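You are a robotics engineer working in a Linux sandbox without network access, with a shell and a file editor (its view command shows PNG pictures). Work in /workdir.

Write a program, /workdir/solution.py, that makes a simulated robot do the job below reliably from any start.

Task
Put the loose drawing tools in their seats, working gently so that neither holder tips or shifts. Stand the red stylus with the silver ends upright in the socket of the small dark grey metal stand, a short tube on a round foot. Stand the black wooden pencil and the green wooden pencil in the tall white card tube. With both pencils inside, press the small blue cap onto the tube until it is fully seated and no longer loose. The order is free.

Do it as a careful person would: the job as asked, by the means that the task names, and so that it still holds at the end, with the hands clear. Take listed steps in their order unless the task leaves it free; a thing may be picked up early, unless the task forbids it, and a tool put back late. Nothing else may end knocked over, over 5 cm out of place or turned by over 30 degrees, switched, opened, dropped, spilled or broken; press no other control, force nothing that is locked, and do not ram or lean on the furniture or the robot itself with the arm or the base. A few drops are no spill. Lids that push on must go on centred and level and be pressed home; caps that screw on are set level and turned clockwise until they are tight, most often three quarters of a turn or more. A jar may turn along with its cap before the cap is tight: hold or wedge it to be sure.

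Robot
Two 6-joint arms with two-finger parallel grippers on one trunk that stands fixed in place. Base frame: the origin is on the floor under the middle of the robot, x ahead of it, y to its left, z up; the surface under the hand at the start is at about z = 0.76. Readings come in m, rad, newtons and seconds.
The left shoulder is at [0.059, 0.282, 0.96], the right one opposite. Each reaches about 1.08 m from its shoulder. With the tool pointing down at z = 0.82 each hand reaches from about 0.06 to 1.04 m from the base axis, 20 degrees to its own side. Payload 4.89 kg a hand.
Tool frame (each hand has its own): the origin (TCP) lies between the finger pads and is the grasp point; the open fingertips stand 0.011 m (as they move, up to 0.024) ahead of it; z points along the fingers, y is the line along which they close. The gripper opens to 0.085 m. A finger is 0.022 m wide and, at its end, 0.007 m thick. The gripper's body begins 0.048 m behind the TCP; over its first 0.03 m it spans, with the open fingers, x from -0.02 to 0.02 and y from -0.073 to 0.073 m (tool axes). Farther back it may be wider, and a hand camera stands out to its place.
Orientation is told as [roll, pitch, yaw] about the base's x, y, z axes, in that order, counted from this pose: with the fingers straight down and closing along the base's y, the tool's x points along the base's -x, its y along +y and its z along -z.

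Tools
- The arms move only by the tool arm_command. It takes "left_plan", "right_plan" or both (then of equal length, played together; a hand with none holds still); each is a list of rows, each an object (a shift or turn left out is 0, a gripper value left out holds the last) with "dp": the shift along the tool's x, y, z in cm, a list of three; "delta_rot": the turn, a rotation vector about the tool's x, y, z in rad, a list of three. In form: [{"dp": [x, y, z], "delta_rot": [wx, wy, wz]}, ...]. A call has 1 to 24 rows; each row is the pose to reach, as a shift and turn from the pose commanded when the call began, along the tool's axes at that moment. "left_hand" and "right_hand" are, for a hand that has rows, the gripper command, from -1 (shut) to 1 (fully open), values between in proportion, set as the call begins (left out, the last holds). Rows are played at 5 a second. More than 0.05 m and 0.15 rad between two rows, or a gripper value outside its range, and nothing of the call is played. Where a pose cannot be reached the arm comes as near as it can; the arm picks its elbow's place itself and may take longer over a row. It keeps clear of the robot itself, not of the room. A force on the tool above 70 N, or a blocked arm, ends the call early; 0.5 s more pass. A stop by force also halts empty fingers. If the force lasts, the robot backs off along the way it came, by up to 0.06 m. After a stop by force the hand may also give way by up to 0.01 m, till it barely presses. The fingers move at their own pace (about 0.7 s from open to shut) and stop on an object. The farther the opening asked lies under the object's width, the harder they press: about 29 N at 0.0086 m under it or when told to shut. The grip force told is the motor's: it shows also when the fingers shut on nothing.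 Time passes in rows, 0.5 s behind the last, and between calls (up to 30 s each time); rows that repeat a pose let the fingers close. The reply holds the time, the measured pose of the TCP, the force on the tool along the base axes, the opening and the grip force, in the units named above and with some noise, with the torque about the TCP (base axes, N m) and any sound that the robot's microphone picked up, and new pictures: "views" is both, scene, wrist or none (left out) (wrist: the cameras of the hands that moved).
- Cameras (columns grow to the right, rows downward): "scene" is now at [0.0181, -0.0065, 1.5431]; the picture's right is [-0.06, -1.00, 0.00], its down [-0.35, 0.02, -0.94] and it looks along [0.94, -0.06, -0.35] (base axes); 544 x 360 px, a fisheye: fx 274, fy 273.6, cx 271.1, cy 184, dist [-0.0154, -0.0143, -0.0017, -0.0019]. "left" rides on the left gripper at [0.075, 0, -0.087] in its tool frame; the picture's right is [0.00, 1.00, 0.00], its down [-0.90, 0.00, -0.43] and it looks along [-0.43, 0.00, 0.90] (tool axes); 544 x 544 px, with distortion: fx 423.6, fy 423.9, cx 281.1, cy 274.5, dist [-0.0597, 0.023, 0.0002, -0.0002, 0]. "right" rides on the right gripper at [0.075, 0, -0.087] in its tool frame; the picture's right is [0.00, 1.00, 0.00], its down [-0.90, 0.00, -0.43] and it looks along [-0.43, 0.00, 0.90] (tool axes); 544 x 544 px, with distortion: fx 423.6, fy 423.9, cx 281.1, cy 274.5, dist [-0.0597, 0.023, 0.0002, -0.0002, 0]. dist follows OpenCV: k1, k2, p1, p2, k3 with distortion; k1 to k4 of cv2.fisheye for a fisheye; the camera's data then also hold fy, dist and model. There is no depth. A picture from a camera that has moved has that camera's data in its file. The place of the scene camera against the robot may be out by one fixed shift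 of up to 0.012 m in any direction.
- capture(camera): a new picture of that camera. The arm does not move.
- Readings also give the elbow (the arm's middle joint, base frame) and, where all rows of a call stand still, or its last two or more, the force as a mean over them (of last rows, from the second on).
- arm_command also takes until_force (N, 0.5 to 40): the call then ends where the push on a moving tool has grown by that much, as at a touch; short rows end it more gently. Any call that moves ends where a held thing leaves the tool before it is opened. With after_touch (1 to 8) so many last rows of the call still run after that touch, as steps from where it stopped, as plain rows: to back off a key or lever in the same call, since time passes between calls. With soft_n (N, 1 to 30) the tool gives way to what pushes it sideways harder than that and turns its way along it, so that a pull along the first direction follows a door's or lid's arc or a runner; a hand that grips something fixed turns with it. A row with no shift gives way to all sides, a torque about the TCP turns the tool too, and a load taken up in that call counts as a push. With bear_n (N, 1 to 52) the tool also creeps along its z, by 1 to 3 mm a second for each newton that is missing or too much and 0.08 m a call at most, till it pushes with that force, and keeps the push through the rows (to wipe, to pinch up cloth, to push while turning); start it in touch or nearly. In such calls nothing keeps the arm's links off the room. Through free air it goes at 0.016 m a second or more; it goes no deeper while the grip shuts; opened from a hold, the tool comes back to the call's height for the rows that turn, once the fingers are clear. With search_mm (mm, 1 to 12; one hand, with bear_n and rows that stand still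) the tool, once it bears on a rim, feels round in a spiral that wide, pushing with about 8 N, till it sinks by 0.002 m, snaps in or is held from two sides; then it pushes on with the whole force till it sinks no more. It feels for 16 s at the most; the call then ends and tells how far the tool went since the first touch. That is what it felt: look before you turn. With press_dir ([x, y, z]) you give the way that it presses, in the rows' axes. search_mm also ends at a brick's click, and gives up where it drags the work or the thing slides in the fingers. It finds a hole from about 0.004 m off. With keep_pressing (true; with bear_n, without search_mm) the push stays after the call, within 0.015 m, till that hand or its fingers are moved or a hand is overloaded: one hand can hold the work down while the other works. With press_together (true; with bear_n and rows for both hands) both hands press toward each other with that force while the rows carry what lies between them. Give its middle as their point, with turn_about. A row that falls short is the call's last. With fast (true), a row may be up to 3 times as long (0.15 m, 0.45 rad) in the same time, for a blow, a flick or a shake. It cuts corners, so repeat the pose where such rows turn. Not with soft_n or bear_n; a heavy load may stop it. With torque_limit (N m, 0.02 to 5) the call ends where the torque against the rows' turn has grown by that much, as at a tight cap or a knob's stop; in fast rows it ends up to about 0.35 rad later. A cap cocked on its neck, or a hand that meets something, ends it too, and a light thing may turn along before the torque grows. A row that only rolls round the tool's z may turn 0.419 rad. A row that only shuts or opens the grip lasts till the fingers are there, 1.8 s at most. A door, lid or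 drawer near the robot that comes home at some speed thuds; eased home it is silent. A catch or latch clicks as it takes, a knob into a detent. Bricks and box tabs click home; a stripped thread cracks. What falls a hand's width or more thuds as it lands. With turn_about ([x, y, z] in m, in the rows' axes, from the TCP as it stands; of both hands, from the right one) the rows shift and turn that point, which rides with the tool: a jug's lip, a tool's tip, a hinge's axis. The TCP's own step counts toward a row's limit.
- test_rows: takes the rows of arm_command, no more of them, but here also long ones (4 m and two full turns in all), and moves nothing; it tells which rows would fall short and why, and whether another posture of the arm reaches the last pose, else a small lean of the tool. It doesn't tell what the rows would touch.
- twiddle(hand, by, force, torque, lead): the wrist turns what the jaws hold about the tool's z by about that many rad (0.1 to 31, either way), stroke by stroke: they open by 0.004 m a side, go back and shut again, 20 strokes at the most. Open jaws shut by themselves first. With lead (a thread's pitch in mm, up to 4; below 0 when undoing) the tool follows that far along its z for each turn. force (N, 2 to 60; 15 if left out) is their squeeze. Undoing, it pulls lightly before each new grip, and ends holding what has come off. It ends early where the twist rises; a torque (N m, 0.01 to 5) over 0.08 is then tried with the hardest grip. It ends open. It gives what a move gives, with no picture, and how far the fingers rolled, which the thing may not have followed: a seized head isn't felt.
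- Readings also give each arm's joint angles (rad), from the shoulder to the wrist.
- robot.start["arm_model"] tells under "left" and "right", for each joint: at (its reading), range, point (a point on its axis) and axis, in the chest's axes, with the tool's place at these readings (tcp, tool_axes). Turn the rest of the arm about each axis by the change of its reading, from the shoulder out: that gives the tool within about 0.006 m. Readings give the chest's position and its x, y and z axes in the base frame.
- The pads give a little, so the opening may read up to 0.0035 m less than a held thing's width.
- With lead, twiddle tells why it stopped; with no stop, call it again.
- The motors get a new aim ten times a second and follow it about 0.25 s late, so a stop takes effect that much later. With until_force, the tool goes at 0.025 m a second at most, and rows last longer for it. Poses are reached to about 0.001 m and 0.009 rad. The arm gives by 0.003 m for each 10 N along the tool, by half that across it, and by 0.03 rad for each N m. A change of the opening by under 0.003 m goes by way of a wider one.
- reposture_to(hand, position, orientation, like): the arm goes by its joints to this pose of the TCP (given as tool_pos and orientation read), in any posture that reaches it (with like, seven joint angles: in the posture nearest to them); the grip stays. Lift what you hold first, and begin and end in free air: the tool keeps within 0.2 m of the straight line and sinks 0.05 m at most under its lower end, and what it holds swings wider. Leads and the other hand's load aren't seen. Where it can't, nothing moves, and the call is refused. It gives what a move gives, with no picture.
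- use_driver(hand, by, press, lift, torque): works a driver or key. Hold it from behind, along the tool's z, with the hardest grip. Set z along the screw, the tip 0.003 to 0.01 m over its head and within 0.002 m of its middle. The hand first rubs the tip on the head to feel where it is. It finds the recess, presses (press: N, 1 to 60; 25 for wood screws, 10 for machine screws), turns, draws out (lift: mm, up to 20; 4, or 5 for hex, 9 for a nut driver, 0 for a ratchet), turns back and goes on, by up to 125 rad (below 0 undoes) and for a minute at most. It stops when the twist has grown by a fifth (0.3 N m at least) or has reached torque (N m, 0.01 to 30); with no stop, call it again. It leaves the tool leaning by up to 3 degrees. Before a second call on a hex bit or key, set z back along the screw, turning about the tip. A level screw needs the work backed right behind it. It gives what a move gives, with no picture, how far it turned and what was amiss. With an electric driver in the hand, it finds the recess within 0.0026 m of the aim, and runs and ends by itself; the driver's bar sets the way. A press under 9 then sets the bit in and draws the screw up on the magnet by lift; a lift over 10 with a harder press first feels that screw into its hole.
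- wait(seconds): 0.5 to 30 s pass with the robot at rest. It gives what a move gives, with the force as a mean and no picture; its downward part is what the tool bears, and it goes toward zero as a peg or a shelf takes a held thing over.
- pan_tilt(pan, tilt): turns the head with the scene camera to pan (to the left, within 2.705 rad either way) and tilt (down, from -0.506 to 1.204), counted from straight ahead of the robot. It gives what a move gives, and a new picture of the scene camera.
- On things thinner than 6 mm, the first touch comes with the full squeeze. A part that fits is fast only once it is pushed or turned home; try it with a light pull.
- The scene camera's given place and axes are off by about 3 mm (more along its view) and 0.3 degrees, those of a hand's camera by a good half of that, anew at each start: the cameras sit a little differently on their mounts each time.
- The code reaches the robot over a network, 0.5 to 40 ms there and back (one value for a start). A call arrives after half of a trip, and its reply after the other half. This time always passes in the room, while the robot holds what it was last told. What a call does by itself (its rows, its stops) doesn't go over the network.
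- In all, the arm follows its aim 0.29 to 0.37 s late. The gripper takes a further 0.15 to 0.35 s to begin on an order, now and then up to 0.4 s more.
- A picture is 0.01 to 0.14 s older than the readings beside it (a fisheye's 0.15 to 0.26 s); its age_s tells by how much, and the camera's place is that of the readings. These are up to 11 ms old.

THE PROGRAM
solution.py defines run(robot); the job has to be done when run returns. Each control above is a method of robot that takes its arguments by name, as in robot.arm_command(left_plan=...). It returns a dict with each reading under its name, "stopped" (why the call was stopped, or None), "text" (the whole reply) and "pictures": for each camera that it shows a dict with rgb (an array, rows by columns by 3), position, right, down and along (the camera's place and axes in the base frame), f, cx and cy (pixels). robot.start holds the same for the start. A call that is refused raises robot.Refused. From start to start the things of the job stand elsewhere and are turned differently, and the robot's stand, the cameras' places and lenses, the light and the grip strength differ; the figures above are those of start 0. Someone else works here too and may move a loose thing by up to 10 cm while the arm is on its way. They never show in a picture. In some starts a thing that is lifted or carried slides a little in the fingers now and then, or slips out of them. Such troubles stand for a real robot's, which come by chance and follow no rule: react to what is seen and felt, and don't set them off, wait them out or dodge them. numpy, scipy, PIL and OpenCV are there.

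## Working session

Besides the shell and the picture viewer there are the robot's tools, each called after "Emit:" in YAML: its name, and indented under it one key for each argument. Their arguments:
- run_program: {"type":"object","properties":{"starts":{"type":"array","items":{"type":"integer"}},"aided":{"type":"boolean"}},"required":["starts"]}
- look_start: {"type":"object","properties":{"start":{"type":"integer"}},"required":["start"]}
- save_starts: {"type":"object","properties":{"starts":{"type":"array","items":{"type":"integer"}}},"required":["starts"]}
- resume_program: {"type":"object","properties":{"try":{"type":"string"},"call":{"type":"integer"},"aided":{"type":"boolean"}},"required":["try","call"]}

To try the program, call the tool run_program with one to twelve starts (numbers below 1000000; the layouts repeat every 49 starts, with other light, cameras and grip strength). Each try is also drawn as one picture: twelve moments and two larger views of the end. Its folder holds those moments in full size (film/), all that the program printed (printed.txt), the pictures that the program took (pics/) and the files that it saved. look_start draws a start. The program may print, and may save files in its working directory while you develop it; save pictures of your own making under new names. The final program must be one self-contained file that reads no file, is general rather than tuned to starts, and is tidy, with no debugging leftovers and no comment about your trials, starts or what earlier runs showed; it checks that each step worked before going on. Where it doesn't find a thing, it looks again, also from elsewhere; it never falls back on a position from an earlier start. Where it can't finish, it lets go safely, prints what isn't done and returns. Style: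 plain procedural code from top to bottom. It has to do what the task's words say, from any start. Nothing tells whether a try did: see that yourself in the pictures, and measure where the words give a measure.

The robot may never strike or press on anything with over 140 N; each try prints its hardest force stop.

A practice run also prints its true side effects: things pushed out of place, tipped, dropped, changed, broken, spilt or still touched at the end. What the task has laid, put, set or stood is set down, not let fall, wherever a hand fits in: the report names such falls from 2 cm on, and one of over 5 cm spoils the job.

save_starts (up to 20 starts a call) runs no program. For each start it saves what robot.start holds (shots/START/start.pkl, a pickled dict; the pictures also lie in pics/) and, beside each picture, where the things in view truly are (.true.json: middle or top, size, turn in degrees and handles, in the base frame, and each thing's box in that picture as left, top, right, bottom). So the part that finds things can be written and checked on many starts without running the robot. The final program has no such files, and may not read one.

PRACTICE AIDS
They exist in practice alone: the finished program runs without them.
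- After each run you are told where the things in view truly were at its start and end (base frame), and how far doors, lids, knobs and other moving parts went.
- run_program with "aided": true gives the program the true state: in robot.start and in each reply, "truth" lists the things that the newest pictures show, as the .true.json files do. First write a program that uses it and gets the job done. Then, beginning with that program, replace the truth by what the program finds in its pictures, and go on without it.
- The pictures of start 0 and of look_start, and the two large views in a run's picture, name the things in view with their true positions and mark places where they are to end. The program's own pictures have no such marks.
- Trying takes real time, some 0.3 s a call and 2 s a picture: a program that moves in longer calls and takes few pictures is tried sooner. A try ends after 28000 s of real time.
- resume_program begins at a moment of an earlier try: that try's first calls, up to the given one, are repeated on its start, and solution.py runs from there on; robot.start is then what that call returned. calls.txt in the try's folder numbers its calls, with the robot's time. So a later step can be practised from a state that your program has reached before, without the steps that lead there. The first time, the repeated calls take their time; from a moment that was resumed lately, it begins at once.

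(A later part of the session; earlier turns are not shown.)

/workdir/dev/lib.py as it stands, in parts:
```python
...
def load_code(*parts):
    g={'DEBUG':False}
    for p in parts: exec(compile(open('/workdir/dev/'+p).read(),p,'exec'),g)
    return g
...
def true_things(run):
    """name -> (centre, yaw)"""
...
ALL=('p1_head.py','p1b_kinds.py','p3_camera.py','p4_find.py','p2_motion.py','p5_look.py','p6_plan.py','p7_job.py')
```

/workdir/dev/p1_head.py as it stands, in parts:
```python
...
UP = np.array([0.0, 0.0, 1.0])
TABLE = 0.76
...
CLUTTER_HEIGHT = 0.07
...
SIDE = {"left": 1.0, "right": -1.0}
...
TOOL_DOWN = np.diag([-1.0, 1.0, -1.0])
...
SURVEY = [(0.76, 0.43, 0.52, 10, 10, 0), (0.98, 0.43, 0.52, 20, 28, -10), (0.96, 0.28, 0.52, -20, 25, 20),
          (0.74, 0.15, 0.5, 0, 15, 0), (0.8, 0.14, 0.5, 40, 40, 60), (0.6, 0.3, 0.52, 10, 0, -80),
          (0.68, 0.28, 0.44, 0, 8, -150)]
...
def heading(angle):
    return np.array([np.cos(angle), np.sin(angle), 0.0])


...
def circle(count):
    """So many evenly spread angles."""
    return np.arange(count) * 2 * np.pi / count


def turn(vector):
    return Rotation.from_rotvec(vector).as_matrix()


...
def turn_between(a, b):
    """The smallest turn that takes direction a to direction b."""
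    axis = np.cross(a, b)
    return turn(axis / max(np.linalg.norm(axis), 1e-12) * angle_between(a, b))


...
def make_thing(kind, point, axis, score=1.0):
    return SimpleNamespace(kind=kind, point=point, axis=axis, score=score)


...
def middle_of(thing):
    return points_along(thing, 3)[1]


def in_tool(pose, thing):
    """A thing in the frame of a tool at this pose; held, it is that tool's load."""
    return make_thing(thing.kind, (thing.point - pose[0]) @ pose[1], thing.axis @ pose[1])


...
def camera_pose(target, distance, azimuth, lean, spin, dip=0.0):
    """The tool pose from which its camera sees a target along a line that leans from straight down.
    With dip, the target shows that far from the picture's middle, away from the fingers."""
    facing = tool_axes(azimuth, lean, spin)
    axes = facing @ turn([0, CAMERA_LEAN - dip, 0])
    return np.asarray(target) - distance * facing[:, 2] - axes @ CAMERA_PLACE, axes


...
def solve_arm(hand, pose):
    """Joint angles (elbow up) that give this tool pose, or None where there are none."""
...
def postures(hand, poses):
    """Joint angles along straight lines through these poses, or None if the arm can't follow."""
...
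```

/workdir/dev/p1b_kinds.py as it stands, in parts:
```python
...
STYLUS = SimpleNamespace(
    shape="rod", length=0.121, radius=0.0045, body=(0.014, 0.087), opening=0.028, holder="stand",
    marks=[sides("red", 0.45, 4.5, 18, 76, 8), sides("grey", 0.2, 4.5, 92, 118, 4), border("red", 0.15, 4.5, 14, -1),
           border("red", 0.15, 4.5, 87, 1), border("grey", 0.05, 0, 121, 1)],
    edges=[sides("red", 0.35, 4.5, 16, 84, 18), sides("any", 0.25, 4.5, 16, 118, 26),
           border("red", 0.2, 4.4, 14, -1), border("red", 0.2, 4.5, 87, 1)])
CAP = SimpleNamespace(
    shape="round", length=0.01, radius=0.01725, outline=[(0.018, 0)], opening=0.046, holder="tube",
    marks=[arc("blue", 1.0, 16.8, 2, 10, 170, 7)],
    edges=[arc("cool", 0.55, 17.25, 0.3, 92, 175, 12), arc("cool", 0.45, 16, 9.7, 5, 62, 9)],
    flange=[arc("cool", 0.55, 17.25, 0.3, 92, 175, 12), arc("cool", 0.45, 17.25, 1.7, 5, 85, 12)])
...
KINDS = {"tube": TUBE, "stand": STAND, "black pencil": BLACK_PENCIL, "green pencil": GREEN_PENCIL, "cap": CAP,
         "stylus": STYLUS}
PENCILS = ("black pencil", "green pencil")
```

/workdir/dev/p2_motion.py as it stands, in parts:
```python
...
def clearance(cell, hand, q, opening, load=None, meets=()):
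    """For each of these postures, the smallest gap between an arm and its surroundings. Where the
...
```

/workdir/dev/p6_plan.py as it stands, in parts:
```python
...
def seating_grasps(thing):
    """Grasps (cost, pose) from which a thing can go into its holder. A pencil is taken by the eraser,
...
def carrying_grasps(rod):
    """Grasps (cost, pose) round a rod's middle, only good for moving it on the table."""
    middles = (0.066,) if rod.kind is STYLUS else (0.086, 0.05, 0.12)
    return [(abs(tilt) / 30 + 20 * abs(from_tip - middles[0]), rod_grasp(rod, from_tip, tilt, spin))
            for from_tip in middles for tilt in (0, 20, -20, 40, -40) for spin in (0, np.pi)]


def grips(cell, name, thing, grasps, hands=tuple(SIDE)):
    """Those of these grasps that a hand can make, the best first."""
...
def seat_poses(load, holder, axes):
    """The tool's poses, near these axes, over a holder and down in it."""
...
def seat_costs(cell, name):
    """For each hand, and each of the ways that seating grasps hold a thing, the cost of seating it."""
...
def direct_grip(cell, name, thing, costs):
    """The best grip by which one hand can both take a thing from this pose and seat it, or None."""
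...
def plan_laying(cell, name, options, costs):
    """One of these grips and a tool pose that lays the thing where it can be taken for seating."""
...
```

```bash
cd /workdir && cat dev/lib.py; cat summ.py; cat last.sh
```

```text
import glob, json, os, pickle, re, sys, time
import numpy as np, cv2
def load_code(*parts):
    g={'DEBUG':False}
    for p in parts: exec(compile(open('/workdir/dev/'+p).read(),p,'exec'),g)
    return g
def load_pic(path):
    d=json.load(open(path[:-4]+'.json')); d['rgb']=cv2.imread(path)[...,::-1].copy(); return d
def survey_files(run):
    return [f for f in sorted(glob.glob(run+'/pics/*.png')) if not os.path.basename(f).startswith('000') and 'scene' not in f][:12]
def hand_of(f): return 'left' if 'left' in os.path.basename(f) else 'right'
def show(logc):
    return np.clip(np.nan_to_num(np.exp(logc+np.log([178,100,38]))-8),0,255).astype(np.uint8)[...,::-1].copy()
def load_views(g,run):
    m=pickle.load(open('/workdir/cache/'+os.path.basename(run)+'.pkl','rb'))
    return raw_views(g,run,m)
def raw_views(g,run,m=None):
    views=[g['make_view'](load_pic(f),hand_of(f),0.085,m[hand_of(f)] if m else np.zeros(9),0) for f in survey_files(run)]
    for h in ('left','right'):
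        w=np.median([g['wood_colour'](v) for v in views if v.hand==h],0)
        for v in views:
            if v.hand==h: v.colours-=w
    return views
def start_of(run): return int(run.rstrip('/').split('start')[-1])
def truth(run):
    out={}
    for f in glob.glob('/workdir/shots/%d/pics/*.true.json'%(start_of(run)%49)):
        d=json.load(open(f))
        for t in (d if isinstance(d,list) else d.get('things',d)):
            out[json.dumps({k:v for k,v in t.items() if 'box' not in k})]=t
    return list(out.values())
def true_things(run):
    """name -> (centre, yaw)"""
    T={}; pens=[]
    for t in truth(run):
        n=t['name']
        if n=='drawing pencil':
            if not any(np.allclose(t['centre'],p[0]) for p in pens): pens.append((np.array(t['centre']),np.radians(t['yaw'])))
        elif n=='stylus': T['stylus']=(np.array(t['centre']),np.radians(t['yaw'])+np.pi)
        elif n=='blue cap': T['cap']=(np.array(t['centre']),0)
        elif n=='stylus stand' and 'top' in t: T['stand']=(np.array(t['top']),0)
        elif n=='pencil tube': T['tube']=(np.array(t['top']),0)
    T['pencils']=pens
    return T
COL=dict(k=(0,0,0),g=(0,160,0),r=(0,0,220),b=(255,0,0),c=(200,200,0),m=(200,0,200),o=(0,150,255))
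class Plot:
    def __init__(s,xr,yr,w=640,h=420,dx=None,dy=None):
        s.xr,s.yr,s.w,s.h=xr,yr,w,h; s.im=np.full((h,w,3),255,np.uint8)
        for x in np.arange(np.ceil(xr[0]/dx)*dx,xr[1],dx):
            p=s.px(x,0); cv2.line(s.im,(p[0],0),(p[0],h),(215,215,215)); cv2.putText(s.im,'%g'%round(x,3),(p[0]+2,h-4),0,0.35,(0,0,0))
        for y in np.arange(np.ceil(yr[0]/dy)*dy,yr[1],dy):
            p=s.px(0,y); cv2.line(s.im,(0,p[1]),(w,p[1]),(215,215,215)); cv2.putText(s.im,'%g'%round(y,3),(2,p[1]-2),0,0.35,(0,0,0))
    def px(s,x,y): return int((x-s.xr[0])/(s.xr[1]-s.xr[0])*s.w),int((s.yr[1]-y)/(s.yr[1]-s.yr[0])*s.h)
    def dots(s,x,y,c,r=1):
        for a,b in zip(x,y):
            if np.isfinite(a+b): cv2.circle(s.im,s.px(a,b),r,COL[c],-1)
    def line(s,x,y,c):
        cv2.polylines(s.im,[np.array([s.px(a,b) for a,b in zip(x,y) if np.isfinite(a+b)],np.int32)],False,COL[c] if isinstance(c,str) else c)

def overlay(g,view,thing,probes,im=None,zoom=1,col=(0,255,0)):
    if im is None: im=cv2.resize(show(view.colours),None,fx=zoom,fy=zoom,interpolation=cv2.INTER_CUBIC)
    ray=view.place-thing.point; a=np.cross(thing.axis,ray+1e-6); a/=np.linalg.norm(a)
    F=np.array([a,np.cross(a,thing.axis),-thing.axis])
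    for n,w,e,o in probes:
        for m in (1,-1):
            for p in g['pixels'](view,thing.point+(e*[m,1,1])@F):
                if np.abs(p).max()<5000: cv2.circle(im,tuple(np.round(((p+0.5)*zoom-0.5)*4).astype(int).tolist()),4,col,-1,cv2.LINE_AA,2)
    return im
def crop(g,view,thing,probes,half=0.04,size=360):
    mid=thing.point-thing.axis*min(thing.kind.length/2,0.02 if thing.kind.shape=='round' else 1)
    c=g['pixels'](view,mid); r=half*view.focus[0]/np.linalg.norm(view.place-mid)
    zoom=size/(2*r); im=overlay(g,view,thing,probes,zoom=zoom)
    return cv2.getRectSubPix(im,(size,size),tuple((c*zoom).tolist()))
ALL=('p1_head.py','p1b_kinds.py','p3_camera.py','p4_find.py','p2_motion.py','p5_look.py','p6_plan.py','p7_job.py')
import json,glob,pickle,sys,os
for s in sorted(int(x) for x in os.listdir('shots')):
    seen={}
    for c in ['scene','left','right']:
        for t in json.load(open(f'shots/{s}/pics/000_{c}.true.json'))['things']:
            k=(t['name'],tuple(t.get('centre',t.get('top'))))
            seen[k]=t
    d=pickle.load(open(f'shots/{s}/start.pkl','rb'))
    print(s,d['left_tool_pos'],d['right_tool_pos'],d['left_orientation'],d['right_orientation'],d['chest position'],d['head pan, tilt'])
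    for k,t in seen.items():
        print('    ',k[0],k[1],t['size'],t['yaw'],t.get('tilt'),t.get('foot_top_z'))
#!/bin/bash
ls -d /workdir/runs/* | tail -${1:-1}
```

```bash
cd /workdir && cat > dev/t_plan.py <<'EOF'
import sys; sys.path.insert(0,'/workdir/dev')
from lib import *
g=load_code(*ALL); globals().update(g)
def fake_cell(s):
    d=pickle.load(open('/workdir/shots/%d/start.pkl'%s,'rb'))
    cell=SimpleNamespace(robot=None, reply=d, load=dict.fromkeys(SIDE), grip=None, things={}, last_seen={}, seated=set(),
        erasers=[], snapped=False, calibrated=False, mounts=dict.fromkeys(SIDE, np.zeros(9)),
        wood=dict.fromkeys(SIDE, 0), room=np.ones((1, 1)), clutter_height=CLUTTER_HEIGHT, desk_edge=0.55)
    T=true_things('x_start%d'%s)
    for i,(c,y) in enumerate(T['pencils']):
        k=KINDS[PENCILS[i]]; cell.things[PENCILS[i]]=make_thing(k,c+0.086*heading(y),heading(y))
    if 'stylus' in T: c,y=T['stylus']; cell.things['stylus']=make_thing(STYLUS,c+0.0605*heading(y),heading(y))
    if 'cap' in T: cell.things['cap']=make_thing(CAP,T['cap'][0]*[1,1,0]+(TABLE+0.01)*UP,UP)
    for n in ('stand','tube'):
        if n in T: cell.things[n]=make_thing(KINDS[n],T[n][0],UP)
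    return cell
if __name__=='__main__':
    for hand,side in SIDE.items():
        for x, y, distance, azimuth, lean, spin in SURVEY:
            q=solve_arm(hand,camera_pose((x, side * y, TABLE), distance, *np.radians([side * azimuth, lean, side * spin])))
            print(hand,None if q is None else np.round(q,2))
    for s in map(int,sys.argv[1:]):
        cell=fake_cell(s)
        print(s,{n:np.round(middle_of(t)[:2],2).tolist() for n,t in cell.things.items()})
        for name in (*PENCILS,'cap','stylus'):
            if name not in cell.things or KINDS[name].holder not in cell.things: print('  missing',name); continue
            t0=time.time(); thing=cell.things[name]
            costs=seat_costs(cell,name); grip=direct_grip(cell,name,thing,costs)
            txt='direct %s %.2f'%(grip.hand,grip.cost) if grip else None
            if not grip:
                grasps = seating_grasps(thing) if thing.kind is CAP else carrying_grasps(thing)
                grip, pose = plan_laying(cell, name, grips(cell, name, thing, grasps)[:6], costs)
                txt='RELAY %s %.2f to %s'%(grip.hand,grip.cost,np.round(pose[0],2)) if grip else 'FAIL'
            print('  ',name,{k:round(v,2) for k,v in costs.items()},txt,'%.1fs'%(time.time()-t0))
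            del cell.things[name]
EOF
python3 dev/t_plan.py $(seq 0 29) 2>&1 | sed 's/np.float64//g' | head -190
```

```text
left [-0.21  0.6   0.67  1.    1.58 -0.03]
left [-0.14  0.62  0.79  1.47  1.51  0.37]
left [-0.    0.65  0.72  1.44  1.7  -0.67]
left [0.2  0.51 0.88 1.21 1.53 0.2 ]
left [0.65 0.83 0.61 1.12 2.08 0.52]
left [-0.28  0.08  1.45  1.4   1.15  1.27]
left [-0.14 -0.09  2.04  2.45  1.28  2.53]
right [-0.21  0.6   0.67  1.    1.58 -0.03]
right [-0.14  0.62  0.79  1.47  1.51  0.37]
right [-0.    0.65  0.72  1.44  1.7  -0.67]
right [0.2  0.51 0.88 1.21 1.53 0.2 ]
right [0.65 0.83 0.61 1.12 2.08 0.52]
right [-0.28  0.08  1.45  1.4   1.15  1.27]
right [-0.14 -0.09  2.04  2.45  1.28  2.53]
0 {'black pencil': [0.72, 0.37], 'green pencil': [0.93, 0.27], 'stylus': [0.78, 0.19], 'cap': [0.67, -0.2], 'stand': [1.02, 0.01], 'tube': [0.72, -0.05]}
   black pencil {('left', 6): inf, ('right', 6): inf} FAIL 0.6s
   green pencil {('left', 6): inf, ('right', 6): inf} FAIL 0.4s
   cap {('left', 0): (0.03), ('left', -1): (0.21), ('left', 1): (0.3), ('right', 0): (0.06), ('right', -1): (0.23), ('right', 1): (0.18)} direct left 0.03 0.6s
   stylus {('left', 3): (1.93), ('right', 3): (2.02)} direct left 1.94 0.0s
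1 {'black pencil': [0.88, 0.2], 'green pencil': [0.64, 0.23], 'stylus': [0.73, -0.08], 'cap': [0.62, -0.25], 'stand': [0.96, 0.13], 'tube': [0.54, -0.41]}
   black pencil {('left', 6): inf, ('right', 6): inf} FAIL 0.5s
   green pencil {('left', 6): inf, ('right', 6): inf} FAIL 0.5s
   cap {('left', 0): inf, ('left', -1): (0.79), ('left', 1): (1.76), ('right', 0): (0.23), ('right', -1): (0.39), ('right', 1): (0.04)} direct right 0.23 0.5s
   stylus {('left', 3): (1.85), ('right', 3): (2.23)} direct right 2.24 0.0s
2 {'black pencil': [0.61, 0.2], 'green pencil': [0.78, 0.24], 'stylus': [0.69, -0.01], 'cap': [0.67, -0.25], 'stand': [0.96, 0.18], 'tube': [0.92, -0.1]}
   black pencil {('left', 6): inf, ('right', 6): inf} FAIL 0.5s
   green pencil {('left', 6): inf, ('right', 6): inf} FAIL 0.4s
   cap {('left', 0): inf, ('left', -1): inf, ('left', 1): inf, ('right', 0): inf, ('right', -1): (0.12), ('right', 1): (0.69)} direct right 1.12 0.2s
   stylus {('left', 3): (1.87), ('right', 3): (2.97)} direct left 1.87 0.0s
3 {'black pencil': [0.61, 0.27], 'green pencil': [0.77, 0.34], 'stylus': [0.56, -0.04], 'cap': [0.57, -0.2], 'stand': [0.79, 0.0], 'tube': [0.6, -0.3]}
   black pencil {('left', 6): inf, ('right', 6): inf} FAIL 0.5s
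   green pencil {('left', 6): inf, ('right', 6): inf} FAIL 0.4s
   cap {('left', 0): (1.19), ('left', -1): (0.14), ('left', 1): (0.54), ('right', 0): (0.15), ('right', -1): (0.32), ('right', 1): (0.02)} direct right 0.15 0.6s
   stylus {('left', 3): (1.88), ('right', 3): (1.88)} direct right 1.89 0.1s
4 {'black pencil': [0.64, 0.4], 'green pencil': [0.76, 0.45], 'stylus': [0.94, -0.02], 'cap': [0.62, -0.25], 'stand': [0.86, 0.23], 'tube': [0.65, -0.42]}
   black pencil {('left', 6): inf, ('right', 6): inf} FAIL 0.5s
   green pencil {('left', 6): inf, ('right', 6): inf} FAIL 0.4s
   cap {('left', 0): inf, ('left', -1): inf, ('left', 1): inf, ('right', 0): (0.14), ('right', -1): (0.31), ('right', 1): (0.01)} direct right 0.14 0.4s
   stylus {('left', 3): (1.9), ('right', 3): (1.82)} RELAY right 1.10 to [ 0.71 -0.01  0.79] 0.3s
5 {'black pencil': [0.89, 0.09], 'green pencil': [0.82, 0.5], 'stylus': [0.82, 0.29], 'cap': [0.67, -0.25], 'stand': [0.94, -0.06], 'tube': [0.99, -0.27]}
   black pencil {('left', 6): inf, ('right', 6): inf} FAIL 0.4s
   green pencil {('left', 6): inf, ('right', 6): inf} FAIL 0.4s
   cap {('left', 0): inf, ('left', -1): inf, ('left', 1): inf, ('right', 0): inf, ('right', -1): (0.14), ('right', 1): (0.92)} direct right 1.14 0.2s
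   stylus {('left', 3): (1.81), ('right', 3): (1.84)} RELAY left 0.00 to [ 0.71 -0.    0.78] 0.3s
6 {'black pencil': [0.71, 0.23], 'green pencil': [0.79, 0.26], 'stylus': [0.71, 0.07], 'cap': [0.57, -0.2], 'stand': [0.82, 0.12], 'tube': [0.6, 0.03]}
   black pencil {('left', 6): inf, ('right', 6): inf} FAIL 0.6s
   green pencil {('left', 6): inf, ('right', 6): inf} FAIL 0.5s
   cap {('left', 0): (0.11), ('left', -1): (0.28), ('left', 1): (0.04), ('right', 0): (0.09), ('right', -1): (0.26), ('right', 1): (0.05)} direct right 0.09 0.8s
   stylus {('left', 3): (1.91), ('right', 3): (1.85)} direct left 1.91 0.1s
7 {'black pencil': [0.61, 0.03], 'green pencil': [0.59, 0.32], 'stylus': [0.72, 0.18], 'cap': [0.62, -0.3], 'stand': [0.79, 0.07], 'tube': [0.55, -0.28]}
   black pencil {('left', 6): inf, ('right', 6): inf} FAIL 0.6s
   green pencil {('left', 6): inf, ('right', 6): inf} FAIL 0.5s
   cap {('left', 0): (0.02), ('left', -1): (0.18), ('left', 1): (0.39), ('right', 0): (0.17), ('right', -1): (0.39), ('right', 1): (0.03)} direct right 0.17 0.7s
   stylus {('left', 3): (1.9), ('right', 3): (1.86)} direct left 1.91 0.1s
8 {'black pencil': [0.83, 0.2], 'green pencil': [0.76, 0.5], 'stylus': [0.62, -0.03], 'cap': [0.62, -0.2], 'stand': [0.69, 0.11], 'tube': [0.67, -0.4]}
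   black pencil {('left', 6): inf, ('right', 6): inf} FAIL 0.6s
   green pencil {('left', 6): inf, ('right', 6): inf} FAIL 0.7s
   cap {('left', 0): inf, ('left', -1): inf, ('left', 1): inf, ('right', 0): (0.13), ('right', -1): (0.3), ('right', 1): (0.02)} direct right 0.13 0.6s
   stylus {('left', 3): (1.95), ('right', 3): (1.89)} direct right 1.89 0.1s
9 {'black pencil': [0.71, 0.35], 'green pencil': [0.8, 0.24], 'stylus': [0.83, 0.12], 'cap': [0.67, -0.25], 'stand': [0.71, -0.08], 'tube': [0.89, -0.27]}
   black pencil {('left', 6): inf, ('right', 6): inf} FAIL 0.5s
   green pencil {('left', 6): inf, ('right', 6): inf} FAIL 0.4s
   cap {('left', 0): inf, ('left', -1): inf, ('left', 1): inf, ('right', 0): (0.01), ('right', -1): (0.18), ('right', 1): (0.39)} direct right 0.01 0.4s
   stylus {('left', 3): (1.89), ('right', 3): (1.94)} RELAY left 0.00 to [0.71 0.05 0.78] 0.4s
10 {'black pencil': [0.78, 0.26], 'green pencil': [0.76, 0.46], 'stylus': [0.86, -0.1], 'cap': [0.62, -0.25], 'stand': [0.97, 0.25], 'tube': [0.68, -0.44]}
   black pencil {('left', 6): inf, ('right', 6): inf} FAIL 0.5s
   green pencil {('left', 6): inf, ('right', 6): inf} FAIL 0.4s
   cap {('left', 0): inf, ('left', -1): inf, ('left', 1): inf, ('right', 0): (0.13), ('right', -1): (0.3), ('right', 1): (0.01)} direct right 0.13 0.4s
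   stylus {('left', 3): (1.86), ('right', 3): inf} direct left 3.86 0.0s
11 {'black pencil': [0.58, 0.51], 'green pencil': [0.76, 0.22], 'stylus': [0.63, 0.14], 'cap': [0.62, -0.2], 'stand': [0.96, 0.19], 'tube': [0.72, -0.25]}
   black pencil {('left', 6): inf, ('right', 6): inf} FAIL 0.5s
   green pencil {('left', 6): inf, ('right', 6): inf} FAIL 0.5s
   cap {('left', 0): inf, ('left', -1): (0.13), ('left', 1): (0.93), ('right', 0): (0.1), ('right', -1): (0.27), ('right', 1): (0.04)} direct right 0.10 0.7s
   stylus {('left', 3): (1.86), ('right', 3): inf} direct left 1.87 0.0s
12 {'black pencil': [0.66, 0.13], 'green pencil': [0.71, 0.44], 'stylus': [0.63, -0.11], 'cap': [0.62, -0.3], 'stand': [0.9, -0.03], 'tube': [0.87, -0.22]}
   black pencil {('left', 6): inf, ('right', 6): inf} FAIL 0.6s
   green pencil {('left', 6): inf, ('right', 6): inf} FAIL 0.5s
   cap {('left', 0): inf, ('left', -1): inf, ('left', 1): inf, ('right', 0): (0.02), ('right', -1): (0.19), ('right', 1): (0.4)} direct right 0.02 0.4s
   stylus {('left', 3): (1.83), ('right', 3): (1.84)} direct left 1.83 0.1s
13 {'black pencil': [0.52, 0.31], 'green pencil': [0.9, 0.15], 'stylus': [0.64, -0.11], 'cap': [0.57, -0.25], 'stand': [0.57, 0.01], 'tube': [0.71, -0.24]}
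   black pencil {('left', 6): inf, ('right', 6): inf} FAIL 0.6s
   green pencil {('left', 6): inf, ('right', 6): inf} FAIL 0.5s
   cap {('left', 0): inf, ('left', -1): (0.12), ('left', 1): (0.75), ('right', 0): (0.11), ('right', -1): (0.27), ('right', 1): (0.04)} direct right 0.11 0.6s
   stylus {('left', 3): (1.97), ('right', 3): (1.97)} direct right 1.97 0.1s
14 {'black pencil': [0.6, 0.48], 'green pencil': [0.78, 0.47], 'stylus': [0.64, -0.02], 'cap': [0.62, -0.2], 'stand': [0.92, 0.18], 'tube': [0.88, -0.24]}
   black pencil {('left', 6): inf, ('right', 6): inf} FAIL 0.5s
   green pencil {('left', 6): inf, ('right', 6): inf} FAIL 0.6s
   cap {('left', 0): inf, ('left', -1): inf, ('left', 1): inf, ('right', 0): (0.02), ('right', -1): (0.19), ('right', 1): (0.4)} direct right 0.02 0.5s
   stylus {('left', 3): (1.88), ('right', 3): (1.92)} direct left 1.88 0.1s
15 {'black pencil': [0.63, 0.51], 'green pencil': [0.88, 0.23], 'stylus': [0.63, -0.05], 'cap': [0.62, -0.25], 'stand': [0.84, -0.03], 'tube': [0.92, -0.13]}
   black pencil {('left', 6): inf, ('right', 6): inf} FAIL 0.6s
   green pencil {('left', 6): inf, ('right', 6): inf} FAIL 0.4s
   cap {('left', 0): inf, ('left', -1): inf, ('left', 1): inf, ('right', 0): (1.14), ('right', -1): (0.14), ('right', 1): (0.6)} direct right 1.14 0.3s
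   stylus {('left', 3): (1.86), ('right', 3): (1.87)} direct left 1.86 0.1s
16 {'black pencil': [0.85, 0.38], 'green pencil': [0.84, 0.1], 'stylus': [0.66, 0.19], 'cap': [0.62, -0.25], 'stand': [0.96, 0.18], 'tube': [0.64, -0.44]}
   black pencil {('left', 6): inf, ('right', 6): inf} FAIL 0.5s
   green pencil {('left', 6): inf, ('right', 6): inf} FAIL 0.6s
   cap {('left', 0): inf, ('left', -1): inf, ('left', 1): inf, ('right', 0): (0.14), ('right', -1): (0.31), ('right', 1): (0.01)} direct right 0.14 0.4s
   stylus {('left', 3): (1.86), ('right', 3): inf} direct left 1.95 0.1s
17 {'black pencil': [0.62, 0.25], 'green pencil': [1.0, 0.19], 'stylus': [0.88, -0.15], 'cap': [0.62, -0.3], 'stand': [0.62, 0.03], 'tube': [0.82, -0.33]}
   black pencil {('left', 6): inf, ('right', 6): inf} FAIL 0.6s
   green pencil {('left', 6): inf, ('right', 6): inf} FAIL 0.4s
   cap {('left', 0): inf, ('left', -1): inf, ('left', 1): inf, ('right', 0): (0.06), ('right', -1): (0.23), ('right', 1): (0.21)} direct right 0.06 0.4s
   stylus {('left', 3): (1.96), ('right', 3): (1.94)} direct right 1.94 0.2s
18 {'black pencil': [0.84, 0.37], 'green pencil': [0.68, 0.36], 'stylus': [0.65, 0.06], 'cap': [0.67, -0.25], 'stand': [0.86, 0.1], 'tube': [0.83, -0.14]}
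   black pencil {('left', 6): inf, ('right', 6): inf} FAIL 0.8s
   green pencil {('left', 6): inf, ('right', 6): inf} FAIL 0.7s
   cap {('left', 0): inf, ('left', -1): (0.49), ('left', 1): (1.31), ('right', 0): (0.02), ('right', -1): (0.2), ('right', 1): (0.36)} direct right 0.02 0.5s
   stylus {('left', 3): (1.88), ('right', 3): (1.83)} direct right 1.84 0.1s
19 {'black pencil': [0.75, 0.45], 'green pencil': [0.59, 0.25], 'stylus': [0.65, 0.14], 'cap': [0.62, -0.25], 'stand': [0.82, 0.02], 'tube': [0.88, -0.19]}
   black pencil {('left', 6): inf, ('right', 6): inf} FAIL 0.6s
   green pencil {('left', 6): inf, ('right', 6): inf} FAIL 0.5s
   cap {('left', 0): inf, ('left', -1): inf, ('left', 1): inf, ('right', 0): (0.04), ('right', -1): (0.18), ('right', 1): (0.42)} direct right 0.04 0.4s
   stylus {('left', 3): (1.88), ('right', 3): (1.87)} direct left 1.88 0.1s
20 {'black pencil': [0.68, 0.42], 'green pencil': [0.63, 0.22], 'stylus': [0.81, 0.21], 'cap': [0.62, -0.2], 'stand': [1.02, 0.25], 'tube': [0.74, -0.4]}
   black pencil {('left', 6): inf, ('right', 6): inf} FAIL 0.7s
   green pencil {('left', 6): inf, ('right', 6): inf} FAIL 0.7s
   cap {('left', 0): inf, ('left', -1): inf, ('left', 1): inf, ('right', 0): (0.1), ('right', -1): (0.27), ('right', 1): (0.05)} direct right 0.10 0.6s
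   stylus {('left', 3): (1.84), ('right', 3): inf} RELAY left 0.00 to [ 0.71 -0.    0.78] 0.3s
21 {'black pencil': [0.64, 0.4], 'green pencil': [0.98, 0.23], 'stylus': [0.64, 0.08], 'cap': [0.62, -0.3], 'stand': [0.88, -0.11], 'tube': [0.8, -0.42]}
   black pencil {('left', 6): inf, ('right', 6): inf} FAIL 0.5s
   green pencil {('left', 6): inf, ('right', 6): inf} FAIL 0.4s
   cap {('left', 0): inf, ('left', -1): inf, ('left', 1): inf, ('right', 0): (0.07), ('right', -1): (0.24), ('right', 1): (0.14)} direct right 0.07 0.4s
   stylus {('left', 3): (1.83), ('right', 3): (1.88)} direct left 1.83 0.1s
22 {'black pencil': [0.58, 0.05], 'green pencil': [0.85, 0.01], 'stylus': [0.73, -0.2], 'cap': [0.62, -0.3], 'stand': [0.96, -0.0], 'tube': [0.6, -0.42]}
   black pencil {('left', 6): inf, ('right', 6): inf} FAIL 0.6s
   green pencil {('left', 6): inf, ('right', 6): inf} FAIL 0.5s
   cap {('left', 0): inf, ('left', -1): inf, ('left', 1): inf, ('right', 0): (0.16), ('right', -1): (0.35), ('right', 1): (0.03)} direct right 0.16 0.4s
   stylus {('left', 3): (1.81), ('right', 3): (1.81)} direct right 1.82 0.0s
23 {'black pencil': [0.79, 0.32], 'green pencil': [0.94, 0.14], 'stylus': [0.72, 0.01], 'cap': [0.62, -0.25], 'stand': [0.64, 0.18], 'tube': [0.77, -0.32]}
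   black pencil {('left', 6): inf, ('right', 6): inf} FAIL 0.5s
   green pencil {('left', 6): inf, ('right', 6): inf} FAIL 0.4s
   cap {('left', 0): inf, ('left', -1): inf, ('left', 1): inf, ('right', 0): (0.08), ('right', -1): (0.25), ('right', 1): (0.06)} direct right 0.08 0.4s
   stylus {('left', 3): (1.97), ('right', 3): (1.89)} direct right 1.89 0.1s
24 {'black pencil': [0.78, 0.51], 'green pencil': [0.9, 0.21], 'stylus': [0.58, -0.01], 'cap': [0.62, -0.2], 'stand': [0.96, -0.0], 'tube': [0.8, -0.14]}
   black pencil {('left', 6): inf, ('right', 6): inf} FAIL 0.5s
   green pencil {('left', 6): inf, ('right', 6): inf} FAIL 0.4s
   cap {('left', 0): inf, ('left', -1): (0.11), ('left', 1): (0.77), ('right', 0): (0.04), ('right', -1): (0.22), ('right', 1): (0.28)} direct right 0.04 0.8s
   stylus {('left', 3): (1.81), ('right', 3): (1.81)} direct left 1.81 0.1s
25 {'black pencil': [0.55, 0.3], 'green pencil': [0.77, 0.33], 'stylus': [0.51, -0.03], 'cap': [0.57, -0.3], 'stand': [0.72, -0.04], 'tube': [0.64, -0.29]}
   black pencil {('left', 6): inf, ('right', 6): inf} FAIL 0.8s
   green pencil {('left', 6): inf, ('right', 6): inf} FAIL 0.6s
   cap {('left', 0): inf, ('left', -1): (0.12), ('left', 1): (0.7), ('right', 0): (0.14), ('right', -1): (0.3), ('right', 1): (0.0)} direct right 0.14 0.7s
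   stylus {('left', 3): (1.9), ('right', 3): (1.92)} direct right 1.93 0.1s
26 {'black pencil': [0.69, 0.22], 'green pencil': [0.72, 0.41], 'stylus': [0.97, -0.09], 'cap': [0.67, -0.3], 'stand': [0.9, 0.23], 'tube': [0.73, -0.2]}
   black pencil {('left', 6): inf, ('right', 6): inf} FAIL 0.6s
   green pencil {('left', 6): inf, ('right', 6): inf} FAIL 0.4s
   cap {('left', 0): inf, ('left', -1): (0.13), ('left', 1): (0.65), ('right', 0): (0.09), ('right', -1): (0.26), ('right', 1): (0.06)} direct right 0.09 0.5s
   stylus {('left', 3): (1.89), ('right', 3): (2.21)} direct right 2.21 0.0s
27 {'black pencil': [0.76, 0.49], 'green pencil': [0.67, 0.12], 'stylus': [0.85, -0.15], 'cap': [0.67, -0.25], 'stand': [0.96, -0.01], 'tube': [0.76, -0.17]}
   black pencil {('left', 6): inf, ('right', 6): inf} FAIL 0.5s
   green pencil {('left', 6): inf, ('right', 6): inf} FAIL 0.6s
   cap {('left', 0): inf, ('left', -1): (0.12), ('left', 1): (0.64), ('right', 0): (0.07), ('right', -1): (0.24), ('right', 1): (0.2)} direct right 0.07 0.6s
   stylus {('left', 3): (1.81), ('right', 3): (1.82)} direct right 1.82 0.0s
28 {'black pencil': [0.54, 0.31], 'green pencil': [0.73, 0.08], 'stylus': [0.56, 0.06], 'cap': [0.62, -0.25], 'stand': [0.86, 0.18], 'tube': [0.85, -0.29]}
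   black pencil {('left', 6): inf, ('right', 6): inf} FAIL 0.6s
   green pencil {('left', 6): inf, ('right', 6): inf} FAIL 0.5s
   cap {('left', 0): inf, ('left', -1): inf, ('left', 1): inf, ('right', 0): (0.03), ('right', -1): (0.21), ('right', 1): (0.3)} direct right 0.03 0.4s
   stylus {('left', 3): (1.9), ('right', 3): (1.81)} direct right 1.82 0.1s
29 {'black pencil': [0.7, 0.08], 'green pencil': [0.59, 0.29], 'stylus': [0.62, -0.11], 'stand': [0.78, -0.12], 'tube': [0.73, -0.38]}
   black pencil {('left', 6): inf, ('right', 6): inf} FAIL 0.5s
   green pencil {('left', 6): inf, ('right', 6): inf} FAIL 0.4s
  missing cap
   stylus {('left', 3): (1.86), ('right', 3): (1.92)} direct right 1.93 0.1s
```

```bash
cd /workdir && cat > dev/z.py <<'EOF'
import sys; sys.path.insert(0,'/workdir/dev')
from t_plan import *
cell=fake_cell(8); name='black pencil'; thing=cell.things[name]
pose=seating_grasps(thing)[0][1]; load=in_tool(pose,thing); print(load.point,load.axis)
holder=cell.things['tube']
level = turn_between(TOOL_DOWN @ load.axis, -UP) @ TOOL_DOWN
for az in circle(12):
    poses=seat_poses(load,holder,turn(az*UP)@level)
    for hand in ('right',):
        q=postures(hand,poses)
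        if q is None: print(round(np.degrees(az)),hand,None,np.round(poses[0][0],3),np.round(poses[1][0],3),np.round(poses[0][1][:,2],2),np.round(poses[0][1][:,0],2)); continue
        print(round(np.degrees(az)),hand,np.round(q[0],2),np.round(clearance(cell,hand,q,0.018,load,[name,'tube']),3),clearance(cell,hand,q[0],0.018,load))
EOF
python3 dev/z.py; grep -n "def \|horizontal" dev/exp4run.py | head -30
```

```text
[1.73000000e-01 3.32468592e-17 2.08649015e-02] [1.00000000e+00 1.71562488e-16 0.00000000e+00]
0 right None [ 0.65  -0.401  0.967] [ 0.65  -0.401  0.777] [ 1. -0. -0.] [-0. -0. -1.]
30 right None [ 0.653 -0.411  0.967] [ 0.653 -0.411  0.777] [ 0.87  0.5  -0.  ] [-0. -0. -1.]
60 right None [ 0.661 -0.419  0.967] [ 0.661 -0.419  0.777] [ 0.5   0.87 -0.  ] [ 0. -0. -1.]
90 right None [ 0.671 -0.422  0.967] [ 0.671 -0.422  0.777] [ 0.  1. -0.] [ 0. -0. -1.]
120 right None [ 0.681 -0.419  0.967] [ 0.681 -0.419  0.777] [-0.5   0.87 -0.  ] [ 0. -0. -1.]
150 right None [ 0.689 -0.411  0.967] [ 0.689 -0.411  0.777] [-0.87  0.5  -0.  ] [ 0.  0. -1.]
180 right None [ 0.692 -0.401  0.967] [ 0.692 -0.401  0.777] [-1.  0. -0.] [ 0.  0. -1.]
210 right None [ 0.689 -0.391  0.967] [ 0.689 -0.391  0.777] [-0.87 -0.5  -0.  ] [ 0.  0. -1.]
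240 right None [ 0.681 -0.383  0.967] [ 0.681 -0.383  0.777] [-0.5  -0.87 -0.  ] [-0.  0. -1.]
270 right None [ 0.671 -0.38   0.967] [ 0.671 -0.38   0.777] [-0. -1. -0.] [-0.  0. -1.]
300 right None [ 0.661 -0.383  0.967] [ 0.661 -0.383  0.777] [ 0.5  -0.87 -0.  ] [-0.  0. -1.]
330 right None [ 0.653 -0.391  0.967] [ 0.653 -0.391  0.777] [ 0.87 -0.5  -0.  ] [-0. -0. -1.]
1:def ease(robot,hand,t,**kw):
5:def run(robot):
```

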